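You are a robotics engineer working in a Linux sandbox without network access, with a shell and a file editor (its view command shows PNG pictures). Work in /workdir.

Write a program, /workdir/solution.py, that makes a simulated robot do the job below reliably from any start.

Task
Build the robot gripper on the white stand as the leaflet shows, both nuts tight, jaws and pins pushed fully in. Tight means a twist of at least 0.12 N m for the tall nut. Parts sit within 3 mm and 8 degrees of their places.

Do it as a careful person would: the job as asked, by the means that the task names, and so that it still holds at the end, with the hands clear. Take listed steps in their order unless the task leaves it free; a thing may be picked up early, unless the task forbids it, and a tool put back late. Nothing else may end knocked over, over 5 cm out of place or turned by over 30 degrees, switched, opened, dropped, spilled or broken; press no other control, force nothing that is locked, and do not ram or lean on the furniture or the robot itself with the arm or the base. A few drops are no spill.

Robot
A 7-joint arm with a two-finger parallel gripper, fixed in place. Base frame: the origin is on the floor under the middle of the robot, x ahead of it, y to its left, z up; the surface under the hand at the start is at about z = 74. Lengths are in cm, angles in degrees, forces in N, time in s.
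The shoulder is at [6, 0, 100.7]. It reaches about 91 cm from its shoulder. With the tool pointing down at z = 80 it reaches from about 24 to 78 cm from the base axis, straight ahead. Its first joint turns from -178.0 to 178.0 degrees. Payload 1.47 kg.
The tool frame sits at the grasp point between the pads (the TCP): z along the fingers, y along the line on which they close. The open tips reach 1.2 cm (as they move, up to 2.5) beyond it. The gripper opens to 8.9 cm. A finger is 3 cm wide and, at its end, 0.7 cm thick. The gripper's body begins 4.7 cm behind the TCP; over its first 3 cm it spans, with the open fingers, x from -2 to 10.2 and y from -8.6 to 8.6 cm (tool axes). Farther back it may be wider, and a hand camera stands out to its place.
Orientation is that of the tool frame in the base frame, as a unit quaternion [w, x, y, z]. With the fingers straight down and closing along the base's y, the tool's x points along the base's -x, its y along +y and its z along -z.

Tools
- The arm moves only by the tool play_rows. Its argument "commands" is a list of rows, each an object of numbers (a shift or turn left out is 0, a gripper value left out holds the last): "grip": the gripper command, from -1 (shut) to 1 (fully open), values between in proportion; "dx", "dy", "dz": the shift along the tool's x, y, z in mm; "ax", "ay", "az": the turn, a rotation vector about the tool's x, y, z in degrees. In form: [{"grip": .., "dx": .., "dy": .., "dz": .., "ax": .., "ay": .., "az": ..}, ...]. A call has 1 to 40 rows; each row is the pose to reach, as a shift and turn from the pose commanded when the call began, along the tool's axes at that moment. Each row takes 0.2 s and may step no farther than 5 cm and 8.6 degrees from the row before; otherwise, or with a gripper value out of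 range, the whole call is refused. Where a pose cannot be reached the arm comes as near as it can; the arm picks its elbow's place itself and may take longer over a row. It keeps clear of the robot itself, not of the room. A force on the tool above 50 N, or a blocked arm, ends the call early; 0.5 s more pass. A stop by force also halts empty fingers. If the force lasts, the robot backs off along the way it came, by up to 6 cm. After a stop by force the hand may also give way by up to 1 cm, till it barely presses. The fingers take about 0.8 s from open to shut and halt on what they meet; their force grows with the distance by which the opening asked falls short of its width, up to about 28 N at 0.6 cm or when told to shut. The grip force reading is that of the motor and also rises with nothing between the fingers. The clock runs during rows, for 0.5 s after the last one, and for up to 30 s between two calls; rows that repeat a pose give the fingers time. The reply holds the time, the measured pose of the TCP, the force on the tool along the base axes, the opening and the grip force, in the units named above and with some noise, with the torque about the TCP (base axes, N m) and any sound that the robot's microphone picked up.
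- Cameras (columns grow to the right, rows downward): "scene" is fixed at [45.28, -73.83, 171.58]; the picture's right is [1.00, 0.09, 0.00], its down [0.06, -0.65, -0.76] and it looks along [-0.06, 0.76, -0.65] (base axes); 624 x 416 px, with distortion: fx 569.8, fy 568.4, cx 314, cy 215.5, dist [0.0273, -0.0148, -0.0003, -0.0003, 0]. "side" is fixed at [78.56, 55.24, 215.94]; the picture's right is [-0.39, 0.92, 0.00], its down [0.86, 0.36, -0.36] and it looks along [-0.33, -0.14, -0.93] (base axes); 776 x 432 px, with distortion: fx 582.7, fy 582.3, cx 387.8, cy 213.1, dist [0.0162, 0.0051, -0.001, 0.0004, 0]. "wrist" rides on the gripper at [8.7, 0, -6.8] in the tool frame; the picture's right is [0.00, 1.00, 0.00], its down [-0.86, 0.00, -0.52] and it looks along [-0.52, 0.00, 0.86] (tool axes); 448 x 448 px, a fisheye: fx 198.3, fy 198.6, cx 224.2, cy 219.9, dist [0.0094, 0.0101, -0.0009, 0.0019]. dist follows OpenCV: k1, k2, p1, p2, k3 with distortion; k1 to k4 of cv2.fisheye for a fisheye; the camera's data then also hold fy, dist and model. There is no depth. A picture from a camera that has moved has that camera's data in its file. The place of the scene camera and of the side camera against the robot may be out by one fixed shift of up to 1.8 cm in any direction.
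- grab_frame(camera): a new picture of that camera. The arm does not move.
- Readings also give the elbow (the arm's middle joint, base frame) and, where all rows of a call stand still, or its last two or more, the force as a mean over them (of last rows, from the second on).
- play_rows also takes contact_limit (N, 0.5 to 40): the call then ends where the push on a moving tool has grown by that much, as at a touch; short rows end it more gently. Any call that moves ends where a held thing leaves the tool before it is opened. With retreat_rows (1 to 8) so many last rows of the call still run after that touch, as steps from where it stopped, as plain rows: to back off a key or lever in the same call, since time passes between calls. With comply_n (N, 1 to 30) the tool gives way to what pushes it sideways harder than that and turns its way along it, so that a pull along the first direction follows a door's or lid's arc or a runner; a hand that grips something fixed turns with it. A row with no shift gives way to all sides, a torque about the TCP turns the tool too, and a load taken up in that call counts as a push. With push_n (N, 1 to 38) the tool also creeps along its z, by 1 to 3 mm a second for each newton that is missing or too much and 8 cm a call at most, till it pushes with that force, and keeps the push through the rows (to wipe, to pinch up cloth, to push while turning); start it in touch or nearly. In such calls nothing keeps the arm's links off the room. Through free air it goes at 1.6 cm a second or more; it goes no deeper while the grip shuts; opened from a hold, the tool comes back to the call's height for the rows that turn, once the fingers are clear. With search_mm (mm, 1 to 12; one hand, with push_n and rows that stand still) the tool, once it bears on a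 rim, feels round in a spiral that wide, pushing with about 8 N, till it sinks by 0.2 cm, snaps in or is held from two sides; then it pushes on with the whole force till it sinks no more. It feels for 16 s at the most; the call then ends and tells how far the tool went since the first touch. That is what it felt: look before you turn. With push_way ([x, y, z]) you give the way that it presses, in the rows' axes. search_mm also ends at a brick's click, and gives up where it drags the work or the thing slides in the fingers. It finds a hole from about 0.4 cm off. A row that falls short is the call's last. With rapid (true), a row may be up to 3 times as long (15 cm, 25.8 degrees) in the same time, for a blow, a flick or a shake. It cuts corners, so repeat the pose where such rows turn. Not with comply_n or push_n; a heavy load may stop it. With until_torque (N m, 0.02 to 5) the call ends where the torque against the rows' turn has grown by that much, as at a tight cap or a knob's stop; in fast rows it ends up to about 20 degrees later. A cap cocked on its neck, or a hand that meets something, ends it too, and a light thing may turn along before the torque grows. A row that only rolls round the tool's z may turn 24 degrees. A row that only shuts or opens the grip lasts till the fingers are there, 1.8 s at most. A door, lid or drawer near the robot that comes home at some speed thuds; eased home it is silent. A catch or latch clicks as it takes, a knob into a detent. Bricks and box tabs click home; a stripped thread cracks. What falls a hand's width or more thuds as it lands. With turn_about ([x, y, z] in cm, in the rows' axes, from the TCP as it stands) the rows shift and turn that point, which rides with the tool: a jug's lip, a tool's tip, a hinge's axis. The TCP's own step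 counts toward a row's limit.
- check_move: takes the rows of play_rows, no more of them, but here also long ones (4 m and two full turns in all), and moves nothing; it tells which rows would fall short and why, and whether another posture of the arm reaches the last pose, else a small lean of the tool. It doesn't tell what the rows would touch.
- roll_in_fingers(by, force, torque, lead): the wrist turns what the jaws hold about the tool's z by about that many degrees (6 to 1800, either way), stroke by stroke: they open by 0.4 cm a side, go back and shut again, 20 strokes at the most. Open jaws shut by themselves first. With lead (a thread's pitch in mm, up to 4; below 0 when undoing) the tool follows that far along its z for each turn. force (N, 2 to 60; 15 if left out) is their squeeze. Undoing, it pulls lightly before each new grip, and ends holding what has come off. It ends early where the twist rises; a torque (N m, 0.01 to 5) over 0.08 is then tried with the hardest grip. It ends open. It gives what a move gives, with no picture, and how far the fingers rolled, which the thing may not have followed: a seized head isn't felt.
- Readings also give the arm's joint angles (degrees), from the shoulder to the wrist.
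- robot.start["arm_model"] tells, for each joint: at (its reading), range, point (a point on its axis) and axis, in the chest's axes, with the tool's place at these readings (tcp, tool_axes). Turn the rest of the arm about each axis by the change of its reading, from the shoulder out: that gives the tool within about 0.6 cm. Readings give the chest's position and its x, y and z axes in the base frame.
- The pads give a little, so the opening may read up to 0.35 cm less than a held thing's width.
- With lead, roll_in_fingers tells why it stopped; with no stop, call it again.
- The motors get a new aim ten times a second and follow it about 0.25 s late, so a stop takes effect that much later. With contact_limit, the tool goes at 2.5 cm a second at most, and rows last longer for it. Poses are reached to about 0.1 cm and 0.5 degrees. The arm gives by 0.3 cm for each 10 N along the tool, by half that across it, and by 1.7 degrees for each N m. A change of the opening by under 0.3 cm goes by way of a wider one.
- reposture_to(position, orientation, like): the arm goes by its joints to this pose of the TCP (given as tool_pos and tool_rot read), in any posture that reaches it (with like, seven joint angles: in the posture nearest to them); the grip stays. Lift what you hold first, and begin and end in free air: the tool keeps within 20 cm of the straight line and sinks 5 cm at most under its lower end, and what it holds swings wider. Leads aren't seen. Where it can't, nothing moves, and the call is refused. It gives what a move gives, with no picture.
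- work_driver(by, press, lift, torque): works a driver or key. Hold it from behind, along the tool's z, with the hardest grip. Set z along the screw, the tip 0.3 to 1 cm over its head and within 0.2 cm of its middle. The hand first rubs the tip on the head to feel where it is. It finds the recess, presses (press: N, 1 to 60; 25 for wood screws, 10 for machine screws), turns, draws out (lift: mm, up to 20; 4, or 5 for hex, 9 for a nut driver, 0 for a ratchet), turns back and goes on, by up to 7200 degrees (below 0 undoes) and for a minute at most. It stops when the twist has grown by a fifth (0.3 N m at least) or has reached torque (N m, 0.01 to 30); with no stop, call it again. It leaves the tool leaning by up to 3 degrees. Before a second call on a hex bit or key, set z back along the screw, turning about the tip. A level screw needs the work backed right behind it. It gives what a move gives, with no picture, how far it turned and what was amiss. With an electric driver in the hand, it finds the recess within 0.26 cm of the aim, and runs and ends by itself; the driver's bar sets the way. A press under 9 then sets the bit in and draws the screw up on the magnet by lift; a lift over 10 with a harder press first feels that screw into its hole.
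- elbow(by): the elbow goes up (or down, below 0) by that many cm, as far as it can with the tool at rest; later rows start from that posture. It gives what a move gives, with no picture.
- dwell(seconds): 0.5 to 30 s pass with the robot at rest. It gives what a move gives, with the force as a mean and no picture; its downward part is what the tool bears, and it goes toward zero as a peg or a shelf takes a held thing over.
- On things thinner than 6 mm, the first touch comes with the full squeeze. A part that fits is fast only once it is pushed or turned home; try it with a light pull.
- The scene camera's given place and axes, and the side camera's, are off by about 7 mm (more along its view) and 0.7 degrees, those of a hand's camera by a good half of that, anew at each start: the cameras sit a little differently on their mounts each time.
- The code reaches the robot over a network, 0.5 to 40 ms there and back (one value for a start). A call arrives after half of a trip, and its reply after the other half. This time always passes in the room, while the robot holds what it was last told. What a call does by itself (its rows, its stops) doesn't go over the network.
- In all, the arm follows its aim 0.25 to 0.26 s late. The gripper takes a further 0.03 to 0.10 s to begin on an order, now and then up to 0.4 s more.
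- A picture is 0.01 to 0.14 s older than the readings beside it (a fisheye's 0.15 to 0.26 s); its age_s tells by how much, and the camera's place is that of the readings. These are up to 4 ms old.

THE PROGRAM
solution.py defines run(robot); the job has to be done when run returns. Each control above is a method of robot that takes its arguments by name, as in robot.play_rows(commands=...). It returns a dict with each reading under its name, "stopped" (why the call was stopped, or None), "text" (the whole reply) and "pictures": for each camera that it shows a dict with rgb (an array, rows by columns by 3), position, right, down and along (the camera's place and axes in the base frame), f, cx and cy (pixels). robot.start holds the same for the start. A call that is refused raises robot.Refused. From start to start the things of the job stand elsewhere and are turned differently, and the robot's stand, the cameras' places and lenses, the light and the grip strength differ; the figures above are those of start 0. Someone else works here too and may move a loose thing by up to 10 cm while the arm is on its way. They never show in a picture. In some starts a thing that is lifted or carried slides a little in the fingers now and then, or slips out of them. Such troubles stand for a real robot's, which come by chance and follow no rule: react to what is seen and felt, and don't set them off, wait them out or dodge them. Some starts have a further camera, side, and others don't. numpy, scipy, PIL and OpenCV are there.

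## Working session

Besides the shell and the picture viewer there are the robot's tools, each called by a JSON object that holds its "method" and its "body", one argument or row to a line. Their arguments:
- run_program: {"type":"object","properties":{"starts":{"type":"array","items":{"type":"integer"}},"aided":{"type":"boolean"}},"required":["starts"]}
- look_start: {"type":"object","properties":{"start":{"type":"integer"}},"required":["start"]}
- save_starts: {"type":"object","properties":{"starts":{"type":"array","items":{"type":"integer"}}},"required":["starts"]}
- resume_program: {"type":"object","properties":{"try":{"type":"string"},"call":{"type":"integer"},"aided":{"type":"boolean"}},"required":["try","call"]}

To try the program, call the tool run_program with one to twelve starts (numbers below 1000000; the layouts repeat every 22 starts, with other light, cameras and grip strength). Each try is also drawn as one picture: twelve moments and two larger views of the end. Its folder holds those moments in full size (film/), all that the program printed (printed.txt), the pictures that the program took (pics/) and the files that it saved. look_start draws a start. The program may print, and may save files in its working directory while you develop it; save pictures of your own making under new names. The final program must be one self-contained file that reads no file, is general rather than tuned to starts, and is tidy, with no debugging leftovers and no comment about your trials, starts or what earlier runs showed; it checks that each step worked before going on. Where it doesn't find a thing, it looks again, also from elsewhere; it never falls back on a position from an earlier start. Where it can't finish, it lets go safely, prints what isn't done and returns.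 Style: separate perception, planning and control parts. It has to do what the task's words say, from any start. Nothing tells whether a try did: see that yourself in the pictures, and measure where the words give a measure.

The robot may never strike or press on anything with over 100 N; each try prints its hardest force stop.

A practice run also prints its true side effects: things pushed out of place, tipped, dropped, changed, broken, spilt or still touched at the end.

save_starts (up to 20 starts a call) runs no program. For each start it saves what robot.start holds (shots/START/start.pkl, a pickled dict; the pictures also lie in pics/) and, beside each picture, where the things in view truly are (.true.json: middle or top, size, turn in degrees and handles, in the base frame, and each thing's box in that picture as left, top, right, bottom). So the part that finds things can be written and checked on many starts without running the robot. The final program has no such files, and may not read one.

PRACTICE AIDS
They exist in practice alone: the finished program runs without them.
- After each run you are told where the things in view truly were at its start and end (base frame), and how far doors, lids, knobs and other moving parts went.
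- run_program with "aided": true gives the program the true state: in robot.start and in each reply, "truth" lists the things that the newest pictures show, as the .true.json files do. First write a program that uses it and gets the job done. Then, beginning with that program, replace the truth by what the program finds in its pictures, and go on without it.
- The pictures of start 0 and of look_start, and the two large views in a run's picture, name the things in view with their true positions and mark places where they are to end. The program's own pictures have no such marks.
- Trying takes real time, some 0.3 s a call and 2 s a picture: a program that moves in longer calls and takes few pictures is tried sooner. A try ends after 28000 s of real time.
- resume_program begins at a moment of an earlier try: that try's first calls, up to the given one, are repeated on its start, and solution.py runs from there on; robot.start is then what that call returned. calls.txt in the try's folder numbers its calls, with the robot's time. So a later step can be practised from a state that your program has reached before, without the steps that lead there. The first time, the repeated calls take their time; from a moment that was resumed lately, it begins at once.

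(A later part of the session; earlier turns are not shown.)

```bash
cd /workdir && cat src/21_locate.py src/30_kinematics.py
```

```text
COLOUR_WEIGHT = 1.2
CHANCE_SUPPORT = 0.3
LEVEL_ONLY = np.diag([3.0, 3.0, 1e9, 1e9, 1e9, 3.0])


@dataclass
class Fit:
    """A pose of a part, with the evidence for it in total and as a share of what is possible."""
    pose: np.ndarray
    score: float
    edges: float
    colour: float
    shown: float

    @property
    def quality(self):
        return 0.7 * self.edges + 0.3 * self.colour


@cache
def attitudes(kind, lean):
    """Turns of a part that leave it within an angle of one of its ways of lying."""
    step = np.clip(np.degrees(0.9 / kind.solid.reach), 8, 20)
    if kind.symmetry == ROUND:
        ups = rotate(turn(np.arange(step, 180, step)[:, None] * Y), Z[None])[:, 0]
    else:
        ups = sphere_points(int(41253 / (1.3 * step) ** 2))
        ups = ups[ups[:, 0] + ups[:, 1] >= 0] if kind.symmetry == 2 else ups
    off = np.min([angle_between(ups, rest) for rest in kind.rests], axis=0)
    turns = []
    for up in [*kind.rests, *ups[(off <= lean) & (off > 0.4 * step)]]:
        period = 360
        if abs(up[2]) > 0.999:
            period = 360 / kind.symmetry if kind.symmetry else step
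        yaws = np.linspace(0, period, round(period / step), endpoint=False)
        turns.append(turn(yaws[:, None] * Z) @ turn(swing(up, Z)))
    return np.vstack(turns)


def usual_lean(kind):
    """How far a part leans that rests on a mat's edge or the like."""
    return min(40, 120 / kind.solid.reach)


class Finder:
    """Finds the pose of one kind of part in some views, given what else is known to be there."""

    def __init__(self, kind, views, scene, without=None):
        self.kind, self.solid, self.views, self.scene = kind, kind.solid, views, scene
        self.materials = sorted({block.material for block in self.solid.filled})
        self.others, self.skyline = scene.things(without), scene.skyline(without)
        self.likeness = {}
        for view in views:
            expected = view.expected_materials(scene, without)
            self.likeness[view] = np.array([view.likeness(m, expected) for m in self.materials])

    def search(self, around, radius, lean, guesses=()):
        """The best fit with the part's mark within a radius of a place."""
        supports = [partial(self.scene.ground, shrink=1)]
        under = around + 0.6 * self.solid.reach * sphere_points(30)
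        if np.mean(self.skyline(under) > self.scene.ground(under) + 0.3) > 0.1:
            supports.append(self.skyline)
        poses = np.vstack([self._scan(around, radius, lean, support) for support in supports])
        for keep, reaches in ((14, (0.45, 0.35, 0.3)), (8, (0.3, 0.2, 0.15))):
            poses = self._align(poses, reaches)
            poses = poses[np.argsort(-self._scores(poses)[0])[:keep]]
        finalists = []
        for pose in poses:
            if len(finalists) < 4 and not any(self.alike(pose, other) for other in finalists):
                finalists.append(pose)
        fits = [self.polish(pose) for pose in (*finalists, *guesses)]
        return max(fits, key=lambda fit: fit.score)

    def polish(self, pose):
        """The fit next to a pose; a part that seems to lie flat is taken to lie exactly so."""
        pose = refine(self.solid, pose, self.views, hidden_by=self.others)
        fit = self.judge(pose)
        up = pose[2, :3]
        rests = self.kind.rests
        if self.kind.symmetry == ROUND:
            rests = [np.r_[unit(up[:2]) * np.hypot(*rest[:2]), rest[2]] for rest in rests]
        elif self.kind.symmetry == 2:
            rests = [*rests, *(rest * (-1, -1, 1) for rest in rests)]
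        rest = max(rests, key=lambda rest: rest @ up)
        level = turn_about(apply(pose, self.solid.middle), swing(rotate(pose, rest), Z)) @ pose
        height = self._height_over_ground(level)
        if angle_between(up, rest) < 9 and abs(height) < 0.3:
            level = refine(self.solid, shift(0, 0, -height) @ level, self.views, (2, 1.5, 1.5),
                           LEVEL_ONLY, self.others)
            flat = self.judge(level)
            flat.score += 0.08 * abs(flat.score)
            if flat.score > fit.score or angle_between(up, rest) * self.solid.reach < 4:
                return flat
        return fit

    def judge(self, pose):
        """The fit at just this pose, with a discount if a part is unlikely to lie so."""
        fit = self.evidence(pose)
        points = apply(pose, self.solid.points)
        sunk, afloat = -self._height_over_ground(pose), (points[:, 2] - self.skyline(points)).min()
        doubt = np.clip(0.5 * (sunk - 0.2), 0, 0.5) + np.clip(0.2 * (afloat - 0.2), 0, 0.25)
        doubt += 0.03 * (pose[2, 2] < -0.5)
        fit.score -= doubt * abs(fit.score)
        return fit

    def evidence(self, pose):
        return Fit(pose, *(float(value[0]) for value in self._scores(pose[None], exact=True)))

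    def alike(self, a, b, distance=0.3, angle=12):
        """Whether two poses put the part in much the same place."""
        apart = np.linalg.norm(apply(a, self.solid.middle) - apply(b, self.solid.middle))
        return apart < distance and attitude_difference(self.kind, a, b) < angle

    def _height_over_ground(self, pose):
        points = apply(pose, self.solid.points)
        return (points[:, 2] - self.scene.ground(points, 2)).min()

    def _sketch(self, view, poses, exact=False):
        """The outline and the faces that a view has of the part at each pose."""
        eyes = apply(inverse(poses), view.eye[None])[:, 0]
        if exact:
            outline, faces = self.solid.outline(eyes), self.solid.faces(eyes, 500)
            outline = [a[:, outline[2].any(0)] for a in outline]
        else:
            nearest = ((eyes - self.solid.middle) @ VIEW_DIRECTIONS.T).argmax(1)
            outline, faces = ([a[nearest] for a in sketch] for sketch in self.solid.sketches)
        return ((apply(poses, outline[0]), rotate(poses, outline[1]), outline[2]),
                (apply(poses, faces[0]), np.searchsorted(self.materials, faces[1][..., 0]), faces[2]))

    def _scan(self, around, radius, lean, support):
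        """Tries attitudes on a grid of places, resting on a support; gives the best poses."""
        pitch = 0.22 + 0.04 * self.solid.reach
        steps = np.arange(-round(radius / pitch), round(radius / pitch) + 1) * pitch
        offsets = lattice(steps, steps, [0]).reshape(-1, 3)
        offsets = offsets[np.linalg.norm(offsets, axis=1) < radius + pitch / 2]
        turns = shift(around) @ attitudes(self.kind, lean) @ shift(-self.kind.mark)
        scores, poses = [], []
        for batch in np.array_split(turns, min(len(turns), 1 + len(turns) * len(offsets) // 2500)):
            points = apply(batch, self.solid.points[:160]).astype(np.float32)
            lowest = np.argsort(points[..., 2], axis=1)[:, :80 if self.solid.high[2] > 2 else None]
            points = np.take_along_axis(points, lowest[..., None], 1)[:, None]
            ground = support(points[..., :2] + offsets[:, None, :2].astype(np.float32))
            moves = offsets + (ground - points[..., 2]).max(-1)[..., None] * Z
            total = sum(self._scan_view(view, batch, moves, around) for view in self.views)
            best = np.argsort(-total, axis=1)[:, :1 + 8 // len(turns)]
            index = np.arange(len(batch))[:, None], best
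            scores.append(total[index].ravel())
            poses.append((shift(moves[index]) @ batch[:, None]).reshape(-1, 4, 4))
        return np.vstack(poses)[np.argsort(-np.concatenate(scores))[:48 if lean else 20]]

    def _scan_view(self, view, poses, moves, around):
        usual = np.median(moves, axis=1)
        (points, tangents, lengths), (spots, materials, areas) = self._sketch(view, shift(usual) @ poses)
        height, width = view.usable.shape

        def cells(pixels):
            pixels = np.round(pixels).astype(np.int32)
            return pixels[..., 1] * width + pixels[..., 0]

        moved = cells(view.project(around + moves) - view.project(around + usual)[:, None])[..., None]
        pixels = view.project(points)
        way = view.project(points + 0.02 * tangents) - pixels
        direction = np.round(np.arctan2(way[..., 1], way[..., 0]) / np.pi * EDGE_DIRECTIONS)
        plane = (direction % EDGE_DIRECTIONS).astype(np.int32) * (height * width)
        tolerance = 0.7 + 0.15 * view.focal[0] / np.linalg.norm(around - view.eye)
        worth = np.r_[np.exp(-0.5 * (np.arange(255) / 8 / tolerance) ** 2) - 0.4, 0].astype(np.float32)
        edges = worth[view.edge_distances.take((plane + cells(pixels))[:, None] + moved, mode="clip")]
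        plane = materials.astype(np.int32) * (height * width)
        colours = self.likeness[view].take((plane + cells(view.project(spots)))[:, None] + moved,
                                           mode="clip")
        return (edges @ lengths[..., None].astype(np.float32)
                + COLOUR_WEIGHT * colours @ areas[..., None].astype(np.float32))[..., 0]

    def _align(self, poses, reaches):
        """Draws many poses at once toward the edges that lie within each reach in turn."""
        for reach in reaches:
            pivots = apply(poses, self.solid.middle[None])
            matrix, right = np.tile(6.0 * np.eye(6), (len(poses), 1, 1)), 0
            for view in self.views:
                span = max(1.5, reach * view.focal[0] / np.linalg.norm(pivots[0] - view.eye))
                rows, offsets, weights = edge_equations(view, *self._sketch(view, poses)[0],
                                                        pivots, span)
                weighted = np.swapaxes(rows * weights[..., None], 1, 2)
                matrix, right = matrix + weighted @ rows, right + weighted @ offsets[..., None]
            poses = nudge(1.3 * np.linalg.solve(matrix, right)[..., 0], pivots[:, 0]) @ poses
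        return poses

    def _scores(self, poses, exact=False):
        """For each pose: the score, and the shares of its edges found, of its faces rightly
        coloured and of its edges in the pictures."""
        found = length = colour = area = whole = 1e-6
        for view in self.views:
            (points, tangents, lengths), (spots, materials, areas) = self._sketch(view, poses, exact)
            whole += lengths.sum(1)
            if exact:
                lengths = lengths * in_sight(points, view.eye, self.others)
                areas = areas * in_sight(spots, view.eye, self.others)
            _, offsets, distinct, shown = view.match_edges(points, tangents, 1.5)
            found += (lengths * distinct * np.exp(-0.5 * (offsets / 0.8) ** 2)).sum(1)
            length += (lengths * shown).sum(1)
            pixels = view.project(spots)
            for index, likeness in enumerate(self.likeness[view]):
                colour += (areas * (materials == index) * look_up(likeness, pixels)).sum(1)
            area += (areas * view.shows(pixels)).sum(1)
        score = (found - CHANCE_SUPPORT * length + COLOUR_WEIGHT * colour) / len(self.views)
        return score, found / (length + 0.1), colour / (area + 0.01), length / whole


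def attitude_difference(kind, a, b):
    """The angle between two poses of a part, not counting turns that change nothing."""
    if kind.symmetry == ROUND:
        return angle_between(a[:3, 2], b[:3, 2])
    return min(separation(a, b @ turn(360 / kind.symmetry * i * Z))[1] for i in range(kind.symmetry))


def best_views(views, point, count):
    """A few views that show a point from near by and from different sides."""
    views = [view for view in views
             if view.shows(view.project(point + 1.5 * sphere_points(12))).mean() > 0.8]
    chosen = []
    while views and len(chosen) < count:
        def merit(view):
            apart = min([angle_between(view.eye - point, other.eye - point) for other in chosen] + [50])
            return (10 + apart) / np.linalg.norm(view.eye - point) ** 2

        chosen.append(max(views, key=merit))
        views.remove(chosen[-1])
    return chosen


def likely_places(kind, views, scene, count, ruled_out):
    """The places on the table where the views show most of a kind's material that nothing known
    accounts for, each with the strength of that sign."""
    cell = 0.4
    places = apply(scene.stand, lattice(np.arange(-58, 58, cell), np.arange(-20, 36, cell), [0])[:, :, 0])
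    places[..., 2] = cv2.medianBlur(np.float32(scene.skyline(*scene.loose())(places)), 5)
    heights = sorted({round(float(kind.mark @ up - (kind.solid.points @ up).min()), 1)
                      for up in kind.rests[:2]})
    signs, weights = np.zeros((2, len(heights)) + places.shape[:2], np.float32)
    for view in views:
        likeness = view.likeness(kind.material, view.expected_materials(scene))
        distances = np.linalg.norm(places - view.eye, axis=-1)
        near = distances < 2.1 * (view.eye[2] - TABLE_Z)
        for index, height in enumerate(heights):
            pixels = view.project(places[near] + height * Z)
            weight = view.shows(pixels) * (30 / distances[near]) ** 2
            signs[index, near] += weight * (look_up(likeness, pixels) + 1) / 2
            weights[index, near] += weight
    size = np.sort(kind.solid.high - kind.solid.low)[1]
    signs = cv2.GaussianBlur((signs / (weights + 0.15)).max(0) ** 2, (0, 0), 0.25 * size / cell)
    if scene.leaflet is not None:
        signs[LEAFLET.distance(apply(inverse(scene.leaflet), places)) < 0.5] = 0
    for place in ruled_out:
        signs[np.linalg.norm(places[..., :2] - place[:2], axis=-1) < 2] = 0
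    found = []
    for _ in range(count):
        index = np.unravel_index(signs.argmax(), signs.shape)
        found.append((places[index] + heights[-1] * Z, signs[index]))
        signs[np.linalg.norm(places[..., :2] - places[index][:2], axis=-1) < 1 + 0.6 * size] = 0
    return found


def overlap(kind, pose, scene, without=None):
    """The share of a part at a pose that would lie inside of, or right on, other known things."""
    points = apply(pose, kind.solid.points[:200])
    return np.any([solid.distance(apply(inverse(where), points)) < 0.08
                   for solid, where in scene.things(without) if solid not in MATS], axis=0).mean()


SURE_QUALITY = 0.58
LEAST_QUALITY = 0.33


def spot(kind, views, scene, ruled_out=()):
    """The best fit of a part of this kind that the scene does not hold yet, or None."""
    places = likely_places(kind, views, scene, 5, ruled_out)
    finders = [(place, Finder(kind, best_views(views, place, 4), scene))
               for place, sign in places if sign > max(0.04, 0.3 * places[0][1])]
    best = None
    for lean, (place, finder) in product((0, usual_lean(kind)), finders):
        if len(finder.views) < 2:
            continue
        fit = finder.search(place, 0.5 + 0.25 * kind.solid.reach, lean)
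        if overlap(kind, fit.pose, scene) < 0.25 and (best is None or fit.score > best.score):
            best = fit
            if best.quality > SURE_QUALITY:
                break
    return best if best and best.quality > LEAST_QUALITY else None
# ======================================================================================
# Planning
# ======================================================================================

class Kinematics:
    """The arm's geometry, and its posture with the elbow on top for any pose of the tool."""

    def __init__(self, start):
        model, chest = start["arm_model"], np.array(start["chest position"])
        self.first_joints, self.limits = np.array(model["at"]), np.array(model["range"])
        self.points, self.axes = model["point"] + chest, unit(model["axis"])
        self.first_tool = frame(*unit(model["tool_axes"])[1:], model["tcp"] + chest)
        self.shoulder = self.points[1]
        upright = [link[0] for link in self._links(np.zeros((1, 7)))]
        elbow, wrist = (apply(upright[i], self.points[i]) for i in (3, 5))
        tool = upright[-1] @ self.first_tool
        self.upper_arm, self.forearm = (complex(z, x) for x, _, z in (elbow - self.shoulder,
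                                                                      wrist - elbow))
        self.hand, self.hinge_in_tool = tool[:3, 3] - wrist, tool[1, :3]

    def _links(self, joints):
        link = np.eye(4)
        for point, axis, angles in zip(self.points, self.axes, (joints - self.first_joints).T):
            link = link @ turn_about(point, angles[:, None] * axis)
            yield link

    def tool_poses(self, joints):
        return list(self._links(joints))[-1] @ self.first_tool

    def postures(self, poses):
        """The joint angles for each pose, and how awkward they are (infinite if out of reach)."""
        def angle_about(axis, a, b):
            return np.arctan2(dot(np.cross(a, b), axis), dot(a, b))

        z = poses[..., :3, 2]
        flange = poses[..., :3, 3] - self.hand[2] * z - self.shoulder
        hinge = unit(np.cross(Z, flange))
        upper, lower = self.upper_arm, self.forearm
        for _ in range(6):
            wrist = flange - self.hand[0] * unit(np.cross(hinge, z))
            out = unit(wrist * (1, 1, 0))
            side = np.cross(Z, out)
            target = wrist[..., 2] + 1j * dot(wrist, out)
            stretch = (abs(target) ** 2 - abs(upper) ** 2 - abs(lower) ** 2) / abs(2 * upper * lower)
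            bend = np.arccos(np.clip(stretch, -1, 1)) + np.angle(upper / lower)
            lean = np.angle(target / (upper + lower * np.exp(1j * bend)))
            along = np.cos(lean + bend)[..., None] * Z + np.sin(lean + bend)[..., None] * out
            wanted = unit(np.cross(along, z))
            miss = wanted * np.sign(dot(wanted, side))[..., None] - hinge
            hinge = unit(hinge + 0.8 * miss)
        joints = np.degrees([np.arctan2(out[..., 1], out[..., 0]), lean, 0 * lean, bend,
                             angle_about(along, side, hinge), angle_about(hinge, along, z),
                             angle_about(z, hinge, poses[..., :3, :3] @ self.hinge_in_tool)])
        strain = (3 * np.maximum(stretch, 0) ** 10 + 0.5 * (joints[6] / 170) ** 4
                  + (joints[4] / 80) ** 4 + (np.maximum(25 - abs(joints[5]), 0) / 15) ** 2
                  + 1.5 * (joints[5] < 0))
        joints = np.moveaxis(joints, 0, -1)
        reached = (np.all((joints > self.limits[:, 0] + 4) & (joints < self.limits[:, 1] - 4), -1)
                   & (stretch < 0.98) & (dot(miss, miss) < 0.002))
        return joints, np.where(reached, strain, np.inf)


def box_distance(points, low, high):
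    """The signed distance of points from a box."""
    outside = np.maximum(low - points, points - high)
    return np.linalg.norm(np.maximum(outside, 0), axis=-1) + np.minimum(outside.max(-1), 0)


@cache
def hand_points(gap, spacing):
    """Points on the edges of the hand."""
    half = np.vstack([box_edges(box, spacing) for box in hand_boxes(gap)])
    return np.unique(np.vstack([half, half * (1, -1, 1)]), axis=0)


FLIGHT_HEIGHT = TABLE_Z + 7.5
FLIGHT_MARGIN = 1.6
AMPLE_ROOM = 0.4
BODY_MARGINS = np.float32([0, 0, 0, 0.15, 0.2, 0.3, 0.3, 0.6, 0.6, 0.6, 1.0])[:, None]


class Obstacles:
    """How far the hand keeps from the known things, leaving some parts out of account."""

    def __init__(self, scene, *without):
        self.scene, self.without = scene, without
        self.things = [thing for thing in scene.things(*without) if thing[0] not in MATS]

    @cached_property
    def skyline(self):
        return self.scene.skyline(*self.without)

    @cached_property
    def _cubes(self):
        """Points on the things, the middles of the 1 cm cubes that hold them, and each point's cube."""
        cloud = self.scene.cloud(*self.without)
        cells = np.round(cloud)
        _, first, cubes = np.unique(cells @ (1e6, 1e3, 1), return_index=True, return_inverse=True)
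        return cloud, cells[first], cubes

    def in_free_air(self, tools, points):
        """For each pose of the tool, whether these points of its frame are well clear of all."""
        points = apply(tools, points)
        free = points[..., 2].min(-1) > FLIGHT_HEIGHT
        for solid, pose in self.things:
            if apply(pose, solid.middle)[2] + solid.reach + FLIGHT_MARGIN > FLIGHT_HEIGHT:
                local = apply(inverse(pose), points[free])
                distances = (solid.distance(local) - 1.5 if solid is LEAFLET
                             else box_distance(local, solid.low, solid.high))
                free[free] = distances.min(-1) > FLIGHT_MARGIN
        return free

    def clearance(self, tool, gap, sweep=0.0):
        """The hand's distance from the nearest thing, up to AMPLE_ROOM, as it moves back along
        its fingers by a sweep. The table counts for the hand's body only."""
        low, high = np.moveaxis(hand_boxes(gap)[:, :, None], 1, 0)
        low[..., 2] -= sweep
        to_tool = inverse(tool).astype(np.float32)

        def distances(points):
            local = apply(to_tool, points)
            local[:, 1] = np.abs(local[:, 1])
            return (box_distance(local, low, high) - BODY_MARGINS).min(0)

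        cloud, middles, cubes = self._cubes
        near = np.linalg.norm(middles - apply(tool, -6 * Z), axis=1) < 14
        near[near] = distances(middles[near]) < AMPLE_ROOM + 0.87
        body = hand_points(OPEN_GAP, 3.0)
        body = apply(tool, body[body[:, 2] < -4.6])
        return min(distances(cloud[near[cubes]]).min(initial=AMPLE_ROOM),
                   body[:, 2].min() - TABLE_Z - 1.3,
                   LEAFLET.blocks[0].distance(apply(inverse(self.scene.leaflet), body)).min() - 1.8)


def raised(pose, height):
    """The pose, lifted to a height if it lies below that."""
    return shift(0, 0, max(0, height - pose[2, 3])) @ pose


def joint_path_is_free(kinematics, obstacles, begin, end, points):
    count = 2 + int(np.abs((end - begin) * (1, 1, 1, 1, 0.5, 0.5, 0.2)).max() / 2)
    return obstacles.in_free_air(kinematics.tool_poses(np.linspace(begin, end, count)), points).all()


def flight_height(kinematics, obstacles, begin, end, points):
    """The least height at which the joints can swing the tool from over one pose to over
    another, or None."""
    for height in min(begin[2, 3], end[2, 3]) + np.arange(0, 30, 1.5):
        joints, strain = kinematics.postures(np.array([raised(begin, height), raised(end, height)]))
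        if np.isfinite(strain[1]) and joint_path_is_free(kinematics, obstacles, *joints, points):
            return height
    return None


DOWN = turn(180 * Y)


def survey_poses(kinematics, stand):
    """Poses in two rows high over the table, from which the hand's camera sees all of it."""
    columns = np.linspace(-38, 38, 5)
    poses = [stand @ shift(x, y, 20) @ turn(yaw * Z) @ DOWN
             for xs, y, yaw in ((columns, -5, 90), (columns[::-1], 6, -90)) for x in xs]
    for pose in poses:
        out = (pose[:3, 3] - kinematics.shoulder) * (1, 1, 0)
        pose = shift(unit(out) * np.clip(np.linalg.norm(out), 30, 66) - out) @ pose
        choices = pose @ turn(np.array([0, 25, -25])[:, None] * Z)
        yield choices[(kinematics.postures(choices)[1] + (0, 0.2, 0.2)).argmin()]


def viewpoints(kinematics, obstacles, target, slant=30, count=3, distance=16.5):
    """Poses of the tool from which its camera looks at a point from several sides, as nearly
    as may be at this distance and at this angle from the vertical."""
    outward = unit(np.cross(target - kinematics.shoulder, Z))
    yaw, lean, farther = lattice(np.arange(0, 360, 15), (0, 12, 24, 34), (0, 1.5, 3, 6, 10, 14)
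                                 ).reshape(-1, 3, 1).transpose(1, 0, 2)
    sight = apply(CAMERA_IN_TOOL, (distance + farther) * Z)
    poses = (shift(target) @ turn(lean * outward) @ turn(yaw * Z) @ DOWN @ turn((30 - slant) * Y)
             @ shift(-sight))
    joints, strain = kinematics.postures(poses)
    costs = strain + 0.02 * lean[:, 0] + 0.12 * farther[:, 0]
    within = np.isfinite(costs)
    costs[within] += np.where(obstacles.in_free_air(shift(0, 0, -0.4) @ poses[within],
                                                    hand_points(OPEN_GAP, 4.0)), 0, np.inf)
    eyes = apply(poses, CAMERA_IN_TOOL[None, :3, 3])[:, 0] - target
    wanted = 1.7 * max(slant, 15) * np.sin(np.pi / max(count, 2))
    chosen = []
    while len(chosen) < count and np.isfinite(costs.min()):
        chosen.append(costs.argmin())
        costs += 6 * np.maximum(1 - angle_between(eyes, eyes[chosen[-1]]) / wanted, 0)
    return poses[sorted(chosen, key=lambda index: joints[index, 6])]
```

```bash
cd /workdir && cat src/31_grasps.py src/32_steps.py
```

```text
PAD_HALF_WIDTH = 1.5


@dataclass
class Grip:
    """Two opposite faces of a part: the ends, along one axis, of a box in the part's frame."""
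    axis: int
    low: tuple
    high: tuple
    cost: float = 0.0


GRIPS = {
    "adapter": [Grip(0, (-2.8, -2.9, 0), (2.8, 2.9, 1.0)), Grip(1, (-1.5, -4.2, 0), (1.5, 4.2, 1.0), 3)],
    "gasket": [Grip(0, (-2.4, -3.3, 0), (2.4, 3.3, 0.2)), Grip(1, (-1.8, -3.9, 0), (1.8, 3.9, 0.2), 1)],
    "housing": [Grip(0, (-2.4, -3.3, 0), (2.4, 3.3, 3.6)), Grip(1, (-1.8, -3.9, 0), (1.8, 3.9, 3.6), 1)],
    "sensor": [Grip(1, (0, -0.74, 1.9), (0, 0.74, 4.15))],
    "spring": [Grip(1, (0, -1.5, 0), (0, 1.5, 1.55))],
    "piston": [Grip(1, (0, -0.59, 1.0), (0, 0.59, 3.25)), Grip(1, (0, -1.59, 0.15), (0, 1.59, 0.9), 2)],
    "guide": [Grip(1, (-4.3, -1.58, 0.6), (4.3, 1.58, 1.9)), Grip(1, (-1.8, -3.9, 0), (1.8, 3.9, 0.6), 1)],
    "nut": [Grip(1, (0, -0.8, 1.2), (0, 0.8, 2.52))],
    "jaw": [Grip(1, (-1.7, -1.1, 1.35), (1.7, 1.1, 2.25)), Grip(0, (-1.7, -1.1, 0), (1.7, 1.1, 2.25), 1),
            Grip(1, (-0.6, -0.6, 2.25), (0.6, 0.6, 3.8), 1), Grip(0, (-0.6, -0.6, 2.25), (0.6, 0.6, 3.8), 1)],
    "finger": [Grip(1, (-1.1, -1.05, 0), (0.2, 1.05, 4.6)), Grip(0, (-1.1, -1.05, 0), (1.1, 1.05, 2.6), 0.5)],
    "pin": [Grip(1, (0, -0.69, 2.5), (0, 0.69, 3.95))],
    "pad": [Grip(axis, (-1.2, -1.1, 0), (0.8, 1.1, 2.0), cost) for axis, cost in ((1, 0), (0, 1), (2, 1))]}


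@lru_cache(maxsize=2)
def grasps(kind):
    """The ways to hold a part: tool poses in its frame, widths held and costs."""
    poses, widths, costs = map(np.concatenate, zip(*(
        grasps_by(kind.solid, grip, pitch) for grip in GRIPS[kind.name] for pitch in range(0, 360, 15))))
    poses = np.vstack([poses, poses @ turn(180 * Z)]).astype(np.float32)
    return poses, np.tile(widths, 2), np.tile(costs - costs.min(), 2)


def grasps_by(solid, grip, pitch):
    """The grasps by one grip that come from one direction. A grasp is the cheaper, the farther
    the pads reach over the faces and the nearer they hold to the part's middle."""
    low, high = np.array(grip.low), np.array(grip.high)
    width, centre = (high - low)[grip.axis], (low + high) / 2
    base = frame(np.eye(3)[grip.axis], -X if grip.axis == 2 else -Z, centre) @ turn(pitch * Y)
    face = lattice(*(np.linspace(a, b, 1 + 14 * (b > a and i != grip.axis))
                     for i, (a, b) in enumerate(zip(low, high)))).reshape(-1, 3)
    x, _, z = apply(inverse(base), face).T
    depths = np.r_[np.arange(z.max(), z.min() + 0.15, -max(0.15, np.ptp(z) / 11)), z.max() + (0.3, 0.55)]
    offset, depth = lattice(np.arange(-6, 7) * 0.4, depths).reshape(-1, 2).T
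    inside = np.minimum(PAD_HALF_WIDTH - np.abs(x - offset[:, None]), depth[:, None] - z)
    shares = (inside > 0.02) / np.maximum((inside > 0.02).sum(1, keepdims=True), 1)
    spread = np.sqrt(np.abs(shares @ (x * x + z * z) - (shares @ x) ** 2 - (shares @ z) ** 2))
    bite = inside.max(1)
    costs = (grip.cost + 0.6 / np.clip(bite, 0.05, 1.3) + 0.2 / np.clip(spread, 0.02, 0.8)
             + 0.3 * np.abs(shares @ x) + 0.25 * np.abs(offset) + 0.1 * (depth - shares @ z))
    origins = offset[:, None] * X + (depth - tip_reach(width))[:, None] * Z
    good = (bite >= min(0.4, solid.high[2] - 0.01)) & (spread > 0.13)
    points = apply(inverse(base), solid.points[:700])
    points[:, 1] = np.abs(points[:, 1])
    points = points[(points[:, 1] > width / 2 + 0.05) | (points[:, 2] < origins[:, 2].max() - 4)]
    for gap in (width, min(width + 1.2, OPEN_GAP)):
        for box in hand_boxes(gap)[[0, 2, 6]]:
            good[good] = box_distance(points - origins[good, None], *box).min(1, initial=1) > 0.15
    return base @ shift(origins[good]), np.full(good.sum(), width), costs[good]


def equivalents(kind, pose):
    """The poses in which a part fills the same space. For a round part, the first has a level y."""
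    if kind.symmetry == ROUND and abs(pose[2, 2]) < 0.9999:
        pose = frame(unit(np.cross(Z, pose[:3, 2])), pose[:3, 2], pose[:3, 3])
    return pose @ turn(np.linspace(0, 360, kind.symmetry or 24, endpoint=False)[:, None] * Z)


STEEPEST_LEAN = 62
BACK_OFF = 3.5
LEAST_ROOM = 0.05


@dataclass
class Hold:
    """The hand at a part: the poses of both, the width held and the opening to come or go with."""
    part: np.ndarray
    tool: np.ndarray
    width: float
    opening: float
    cost: float


class Site:
    """A place where a part is taken or left, in any one of some poses. With the part the hand
    moves along a way (a vector that points away); without it, along its fingers."""

    def __init__(self, kinematics, obstacles, kind, poses, way=4 * Z, steepest=STEEPEST_LEAN,
                 choices=None):
        self.kinematics, self.obstacles, self.poses, self.way = kinematics, obstacles, poses, way
        self.grasps, self.widths, self.grasp_costs = choices or grasps(kind)
        self.holds = {}
        leans = np.degrees(np.arccos(np.clip(-self.grasps[:, :3, 2] @ poses[:, 2, :3].T, -1, 1)))
        self.costs = np.full(leans.shape, np.inf)
        for width in np.unique(self.widths):
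            pairs = np.argwhere((leans <= steepest) & (self.widths == width)[:, None])
            for first in range(0, len(pairs), 2000):
                grasp, pose = pairs[first:first + 2000].T
                self.costs[grasp, pose] = self._rough_costs(poses[pose] @ self.grasps[grasp], width)
        self.costs += (leans / 40) ** 2 + leans / 60

    def _rough_costs(self, tools, width):
        """What reach and the things under the fingertips add to the cost."""
        sides = width / 2 + np.array([0.1, 0.65])
        tips = lattice(np.linspace(-1.55, 1.55, 7), np.r_[sides, -sides], [tip_reach(width)])
        tips = apply(tools, tips.reshape(-1, 3))
        heights = (tips[..., 2] - self.obstacles.skyline(tips)).min(1)
        costs = np.where(heights > -0.03, 6 * np.maximum(0.2 - heights, 0), np.inf)
        costs[np.isfinite(costs)] += self.kinematics.postures(tools[np.isfinite(costs)])[1]
        return costs

    def hold(self, grasp):
        """A good hold with one of the grasps, or None if the hand has no room for it."""
        if grasp not in self.holds:
            holds = []
            for pose in np.argsort(self.costs[grasp]):
                least = min([hold.cost for hold in holds], default=np.inf)
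                if self.costs[grasp, pose] + 0.15 * len(holds) >= least:
                    break
                holds += filter(None, [self._fit_hand(grasp, pose)])
            self.holds[grasp] = min(holds, key=lambda hold: hold.cost, default=None)
        return self.holds[grasp]

    def _fit_hand(self, grasp, pose):
        tool, width = self.poses[pose] @ self.grasps[grasp], self.widths[grasp]
        shut = AMPLE_ROOM
        for share in np.linspace(0, 1, 3):
            shut = min(shut, self.obstacles.clearance(shift(share * self.way) @ tool, width))
            if shut < LEAST_ROOM:
                return None
        prices = []
        for opening in np.unique(np.minimum(width + np.array([0.5, 0.8, 1.3]), OPEN_GAP))[::-1]:
            room = min(shut, self.obstacles.clearance(tool, opening, BACK_OFF))
            if room >= LEAST_ROOM:
                prices.append((0.12 / room + 0.35 / (opening - width) - 0.56, opening))
            if room == shut:
                break
        if not prices:
            return None
        price, opening = min(prices)
        behind = tool @ shift(-BACK_OFF * Z)
        ends = np.array([shift(self.way) @ tool, behind, raised(tool, TABLE_Z + 20)])
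        if (np.isinf(self.kinematics.postures(ends)[1]).any()
                or any(self.obstacles.clearance(shift(up * Z) @ behind, opening) < LEAST_ROOM for up in (2, 5))):
            return None
        return Hold(self.poses[pose], tool, width, opening, self.costs[grasp, pose] + price)


@dataclass
class Transfer:
    take: Hold
    leave: Hold
    cost: float


def plan_transfer(source, target, limit=np.inf):
    """The cheapest way to bring a part from one site to another in one grasp, or None."""
    bounds = source.grasp_costs + source.costs.min(1) + target.costs.min(1)
    best, slack = None, 0.0
    for grasp in np.argsort(bounds)[:400]:
        if bounds[grasp] + slack >= limit:
            break
        if (take := source.hold(grasp)) and (leave := target.hold(grasp)):
            cost = source.grasp_costs[grasp] + take.cost + leave.cost
            slack += 0.05
            if cost < limit:
                best, limit = Transfer(take, leave, cost), cost
    return best


def free_spots(kinematics, scene, part, count):
    """Level places with room all round, within easy reach and away from the table's edge."""
    spots = apply(scene.stand, lattice(np.arange(-40, 41, 1.5), np.arange(-10, 12, 1.5), [0]).reshape(-1, 3))
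    patch = lattice(*[np.linspace(-1, 1, 15) * (part.kind.solid.reach + 0.7)] * 2, [0]).reshape(-1, 3)
    heights = scene.ground(spots[:, None] + rotate(scene.stand, patch), -2)
    spots[:, 2] = heights.max(1)
    spots = spots[np.ptp(heights, axis=1) < 0.05]
    room = np.min([solid.distance(apply(inverse(pose), spots + Z)) - 4 * (solid in (STAND, LEAFLET))
                   for solid, pose in scene.things(part) if solid not in MATS], axis=0)
    reach = np.linalg.norm((spots - kinematics.shoulder)[:, :2], axis=1)
    merits = (np.minimum(room - part.kind.solid.reach, 5) - ((reach - 51) / 9) ** 2
              - 0.01 * np.linalg.norm(spots - scene.stand[:3, 3], axis=1))
    for _ in range(count):
        spot = spots[merits.argmax()]
        merits[np.linalg.norm(spots - spot, axis=1) < 8] = -np.inf
        yield spot


def resting_poses(kind, rest, spot, stand):
    """Poses of a part that lies on a spot with one direction up, turned in all ways."""
    attitude = turn(swing(rest, Z)) @ shift(-kind.solid.middle)
    attitude = shift(0, 0, -apply(attitude, kind.solid.points)[:, 2].min()) @ attitude
    yaws = rotation_vector(stand)[2] + np.arange(0, 360, 30)
    poses = shift(spot) @ turn(yaws[:, None] * Z) @ attitude
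    return poses if abs(rest[2]) == 1 or kind.symmetry == 1 else np.vstack([poses, poses @ turn(180 * Z)])
@dataclass(eq=False)
class Step:
    """One step of the leaflet: a part goes to its seat, which is given in the frame of the part
    that an earlier step has fitted, or else in the stand's."""
    title: str
    kind: str
    seat: np.ndarray
    travel: float                  # from where the part may first touch to where it is let go
    support: str = None
    way: tuple = (0, 0, -1)        # the direction in which it goes in
    push: float = 8.0
    drop: float = 0.0              # how far from its seat it is let go
    screwed: bool = False
    slant: float = 42              # from how far off the vertical the result is best seen

    def seat_in(self, scene):
        return self._base(scene) @ self.seat

    def way_in(self, scene):
        return rotate(self._base(scene), np.array(self.way, float))

    def misfit(self, part, scene):
        """How far a part is short of its seat, how far beside its way there, and how far turned."""
        seat, way = self.seat_in(scene), self.way_in(scene)
        offset = apply(seat, part.kind.solid.middle) - part.middle
        return (offset @ way, np.linalg.norm(np.cross(offset, way)),
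                attitude_difference(part.kind, part.pose, seat))

    def is_seated(self, part, scene):
        short, beside, turned = self.misfit(part, scene)
        return abs(short) < 0.2 and beside < 0.3 and turned < 7

    def has_begun(self, part, scene):
        """Whether a part is on its way in."""
        short, beside, turned = self.misfit(part, scene)
        return -0.5 < short < self.travel + self.drop - 0.3 and beside < 0.4 and turned < 15

    def _base(self, scene):
        return levelled(scene.fitted[self.support].pose) if self.support else scene.stand


HALF_TURN = turn(180 * Z)
PIN_SEAT = shift(0, 1.45, 0.85) @ turn(90 * X)
STEPS = (
    Step("adapter plate", "adapter", shift(0, 0, 0), 6.95),
    Step("gasket", "gasket", shift(0, 0, 1.1), 5.6, push=0, drop=0.25),
    Step("housing", "housing", shift(0, 0, 1.31), 5.65),
    Step("sensor", "sensor", shift(BOSS) @ shift(0, 0, 0.42), 1.75, "housing"),
    Step("spring", "spring", shift(0, 0, 0.6), 0.7, "housing", push=0, drop=2.3, slant=18),
    Step("piston", "piston", shift(0, 0, 2.2), 1.4, "housing", push=4, slant=25),
    Step("jaw guide", "guide", shift(0, 0, 4.94), 2.0),
    Step("front nut", "nut", shift(STUDS[0]) @ shift(0, 0, 5.6), 0.7, drop=0.65, screwed=True),
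    Step("back nut", "nut", shift(STUDS[1]) @ shift(0, 0, 5.6), 0.7, drop=0.65, screwed=True),
    Step("right jaw", "jaw", shift(2.28, 0, 0.62), 3.7, "jaw guide", (-1, 0, 0), 14),
    Step("left jaw", "jaw", shift(-2.28, 0, 0.62) @ HALF_TURN, 3.7, "jaw guide", (1, 0, 0), 14),
    Step("right finger", "finger", shift(0, 0, 2.25), 1.75, "right jaw", push=12),
    Step("left finger", "finger", shift(0, 0, 2.25), 1.75, "left jaw", push=12),
    Step("right pin", "pin", PIN_SEAT, 2.5, "right finger", (0, 1, 0), 14),
    Step("left pin", "pin", HALF_TURN @ PIN_SEAT, 2.5, "left finger", (0, -1, 0), 14),
    Step("right pad", "pad", shift(-0.45, 0, 4.6), 1.7, "right finger", push=14),
    Step("left pad", "pad", shift(-0.45, 0, 4.6), 1.7, "left finger", push=14))

EASY_COST = 4.5
REGRASP_COST = 2.0


@dataclass
class Move:
    """What to do next: a part's transfer, to its seat or only to a better place on the table."""
    part: Part
    transfer: Transfer
    final: bool = False


class Planner:
    """Chooses the moves that bring the parts to their seats."""

    def __init__(self, kinematics, scene):
        self.kinematics, self.scene = kinematics, scene

    def next_move(self, step, part):
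        """The move that brings a step's part to its seat, or else one that prepares for that."""
        seat_pose = step.seat_in(self.scene)
        for other in self._in_the_way(part, part.pose, 5 * Z) + self._in_the_way(
                part, seat_pose, -(step.travel + step.drop + 1) * step.way_in(self.scene)):
            if transfer := self.set_aside(other):
                return Move(other, transfer)
        source, seat = self._source(part), self._seat(step, part)
        direct = plan_transfer(source, seat)
        if direct and (direct.cost < EASY_COST or step.has_begun(part, self.scene)):
            return Move(part, direct, True)
        if transfer := self._set_ready(part, source, seat, direct.cost if direct else np.inf):
            return Move(part, transfer)
        if direct:
            return Move(part, direct, True)
        if self._tilt(part.kind, part.pose) > 100 and (transfer := self.set_aside(part)):
            return Move(part, transfer)

        def nearness(other):
            return min(np.linalg.norm(other.middle - place) for place in (part.middle, seat_pose[:3, 3]))

        others = sorted((other for other in self.scene.loose() if other is not part), key=nearness)
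        for other in [other for other in others if nearness(other) < 6 + other.kind.solid.reach] + [part]:
            if transfer := self.set_aside(other):
                return Move(other, transfer)
        return None

    def set_aside(self, part):
        """A transfer to a free spot that leaves the part as nearly upright as one grasp can."""
        source = self._source(part)
        return next(filter(None, (plan_transfer(source, site) for site in self._free_sites(part))), None)

    def put_back(self, part, in_hand, width):
        """A hold with which the part in the hand can be left on a free spot."""
        choices = inverse(in_hand)[None], np.array([width]), np.zeros(1)
        return next(filter(None, (site.hold(0) for site in self._free_sites(part, choices=choices))), None)

    def will_be_walled_in(self, part):
        """Whether a part lies so near the stand that the growing gripper will hinder its taking."""
        if np.linalg.norm((part.middle - self.scene.stand[:3, 3])[:2]) > 10 + part.kind.solid.reach:
            return False
        later = Scene(self.scene.stand, self.scene.leaflet, [part])
        planner = Planner(self.kinematics, later)
        now = planner.set_aside(part)
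        last = max(index for index, step in enumerate(STEPS) if step.kind == part.kind.name)
        for step in STEPS[:last]:
            later.fitted[step.title] = Part(KINDS[step.kind], step.seat_in(later))
            later.parts.append(later.fitted[step.title])
        then = planner.set_aside(part)
        return now is not None and (then is None or then.cost > now.cost + 1)

    def _site(self, part, poses, **options):
        return Site(self.kinematics, Obstacles(self.scene, part), part.kind, poses, **options)

    def _source(self, part):
        return self._site(part, equivalents(part.kind, part.pose))

    def _seat(self, step, part):
        way = step.way_in(self.scene)
        poses = equivalents(part.kind, shift(-step.drop * way) @ step.seat_in(self.scene))
        site = self._site(part, poses, way=-(step.travel + 1) * way, steepest=1 if step.screwed else 50)
        if step.screwed:
            site.costs[np.abs(site.grasps[:, 0, 3]) > 0.01] = np.inf
        return site

    def _free_sites(self, part, **options):
        spots = list(free_spots(self.kinematics, self.scene, part, 2))
        for rest, spot in product(part.kind.rests, spots):
            yield self._site(part, resting_poses(part.kind, rest, spot, self.scene.stand), **options)

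    def _set_ready(self, part, source, seat, limit):
        """A transfer to a free spot from where the part goes to its seat well under a cost limit."""
        for spot in free_spots(self.kinematics, self.scene, part, 2):
            poses = resting_poses(part.kind, part.kind.rests[0], spot, self.scene.stand)
            while len(poses) and (first := plan_transfer(source, self._site(part, poses), limit + 1)):
                there = self._site(part, equivalents(part.kind, first.leave.part))
                if plan_transfer(there, seat, limit - REGRASP_COST):
                    return first
                poses = poses[[attitude_difference(part.kind, pose, first.leave.part) > 70 for pose in poses]]
        return None

    @staticmethod
    def _tilt(kind, pose):
        return abs(angle_between(pose[:3, 2], Z) - angle_between(kind.rests[0], Z))

    def _in_the_way(self, part, pose, way):
        """The loose parts that this one would upset if it moved from a pose along a way."""
        points = apply(pose, part.kind.solid.points[:300]) + np.linspace(0.1, 1, 10)[:, None, None] * way
        return [other for other in self.scene.loose() if other is not part
                and np.linalg.norm((other.middle - pose[:3, 3])[:2]) < 14
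                and other.kind.solid.distance(apply(inverse(other.pose), points)).min() < -0.08]
```

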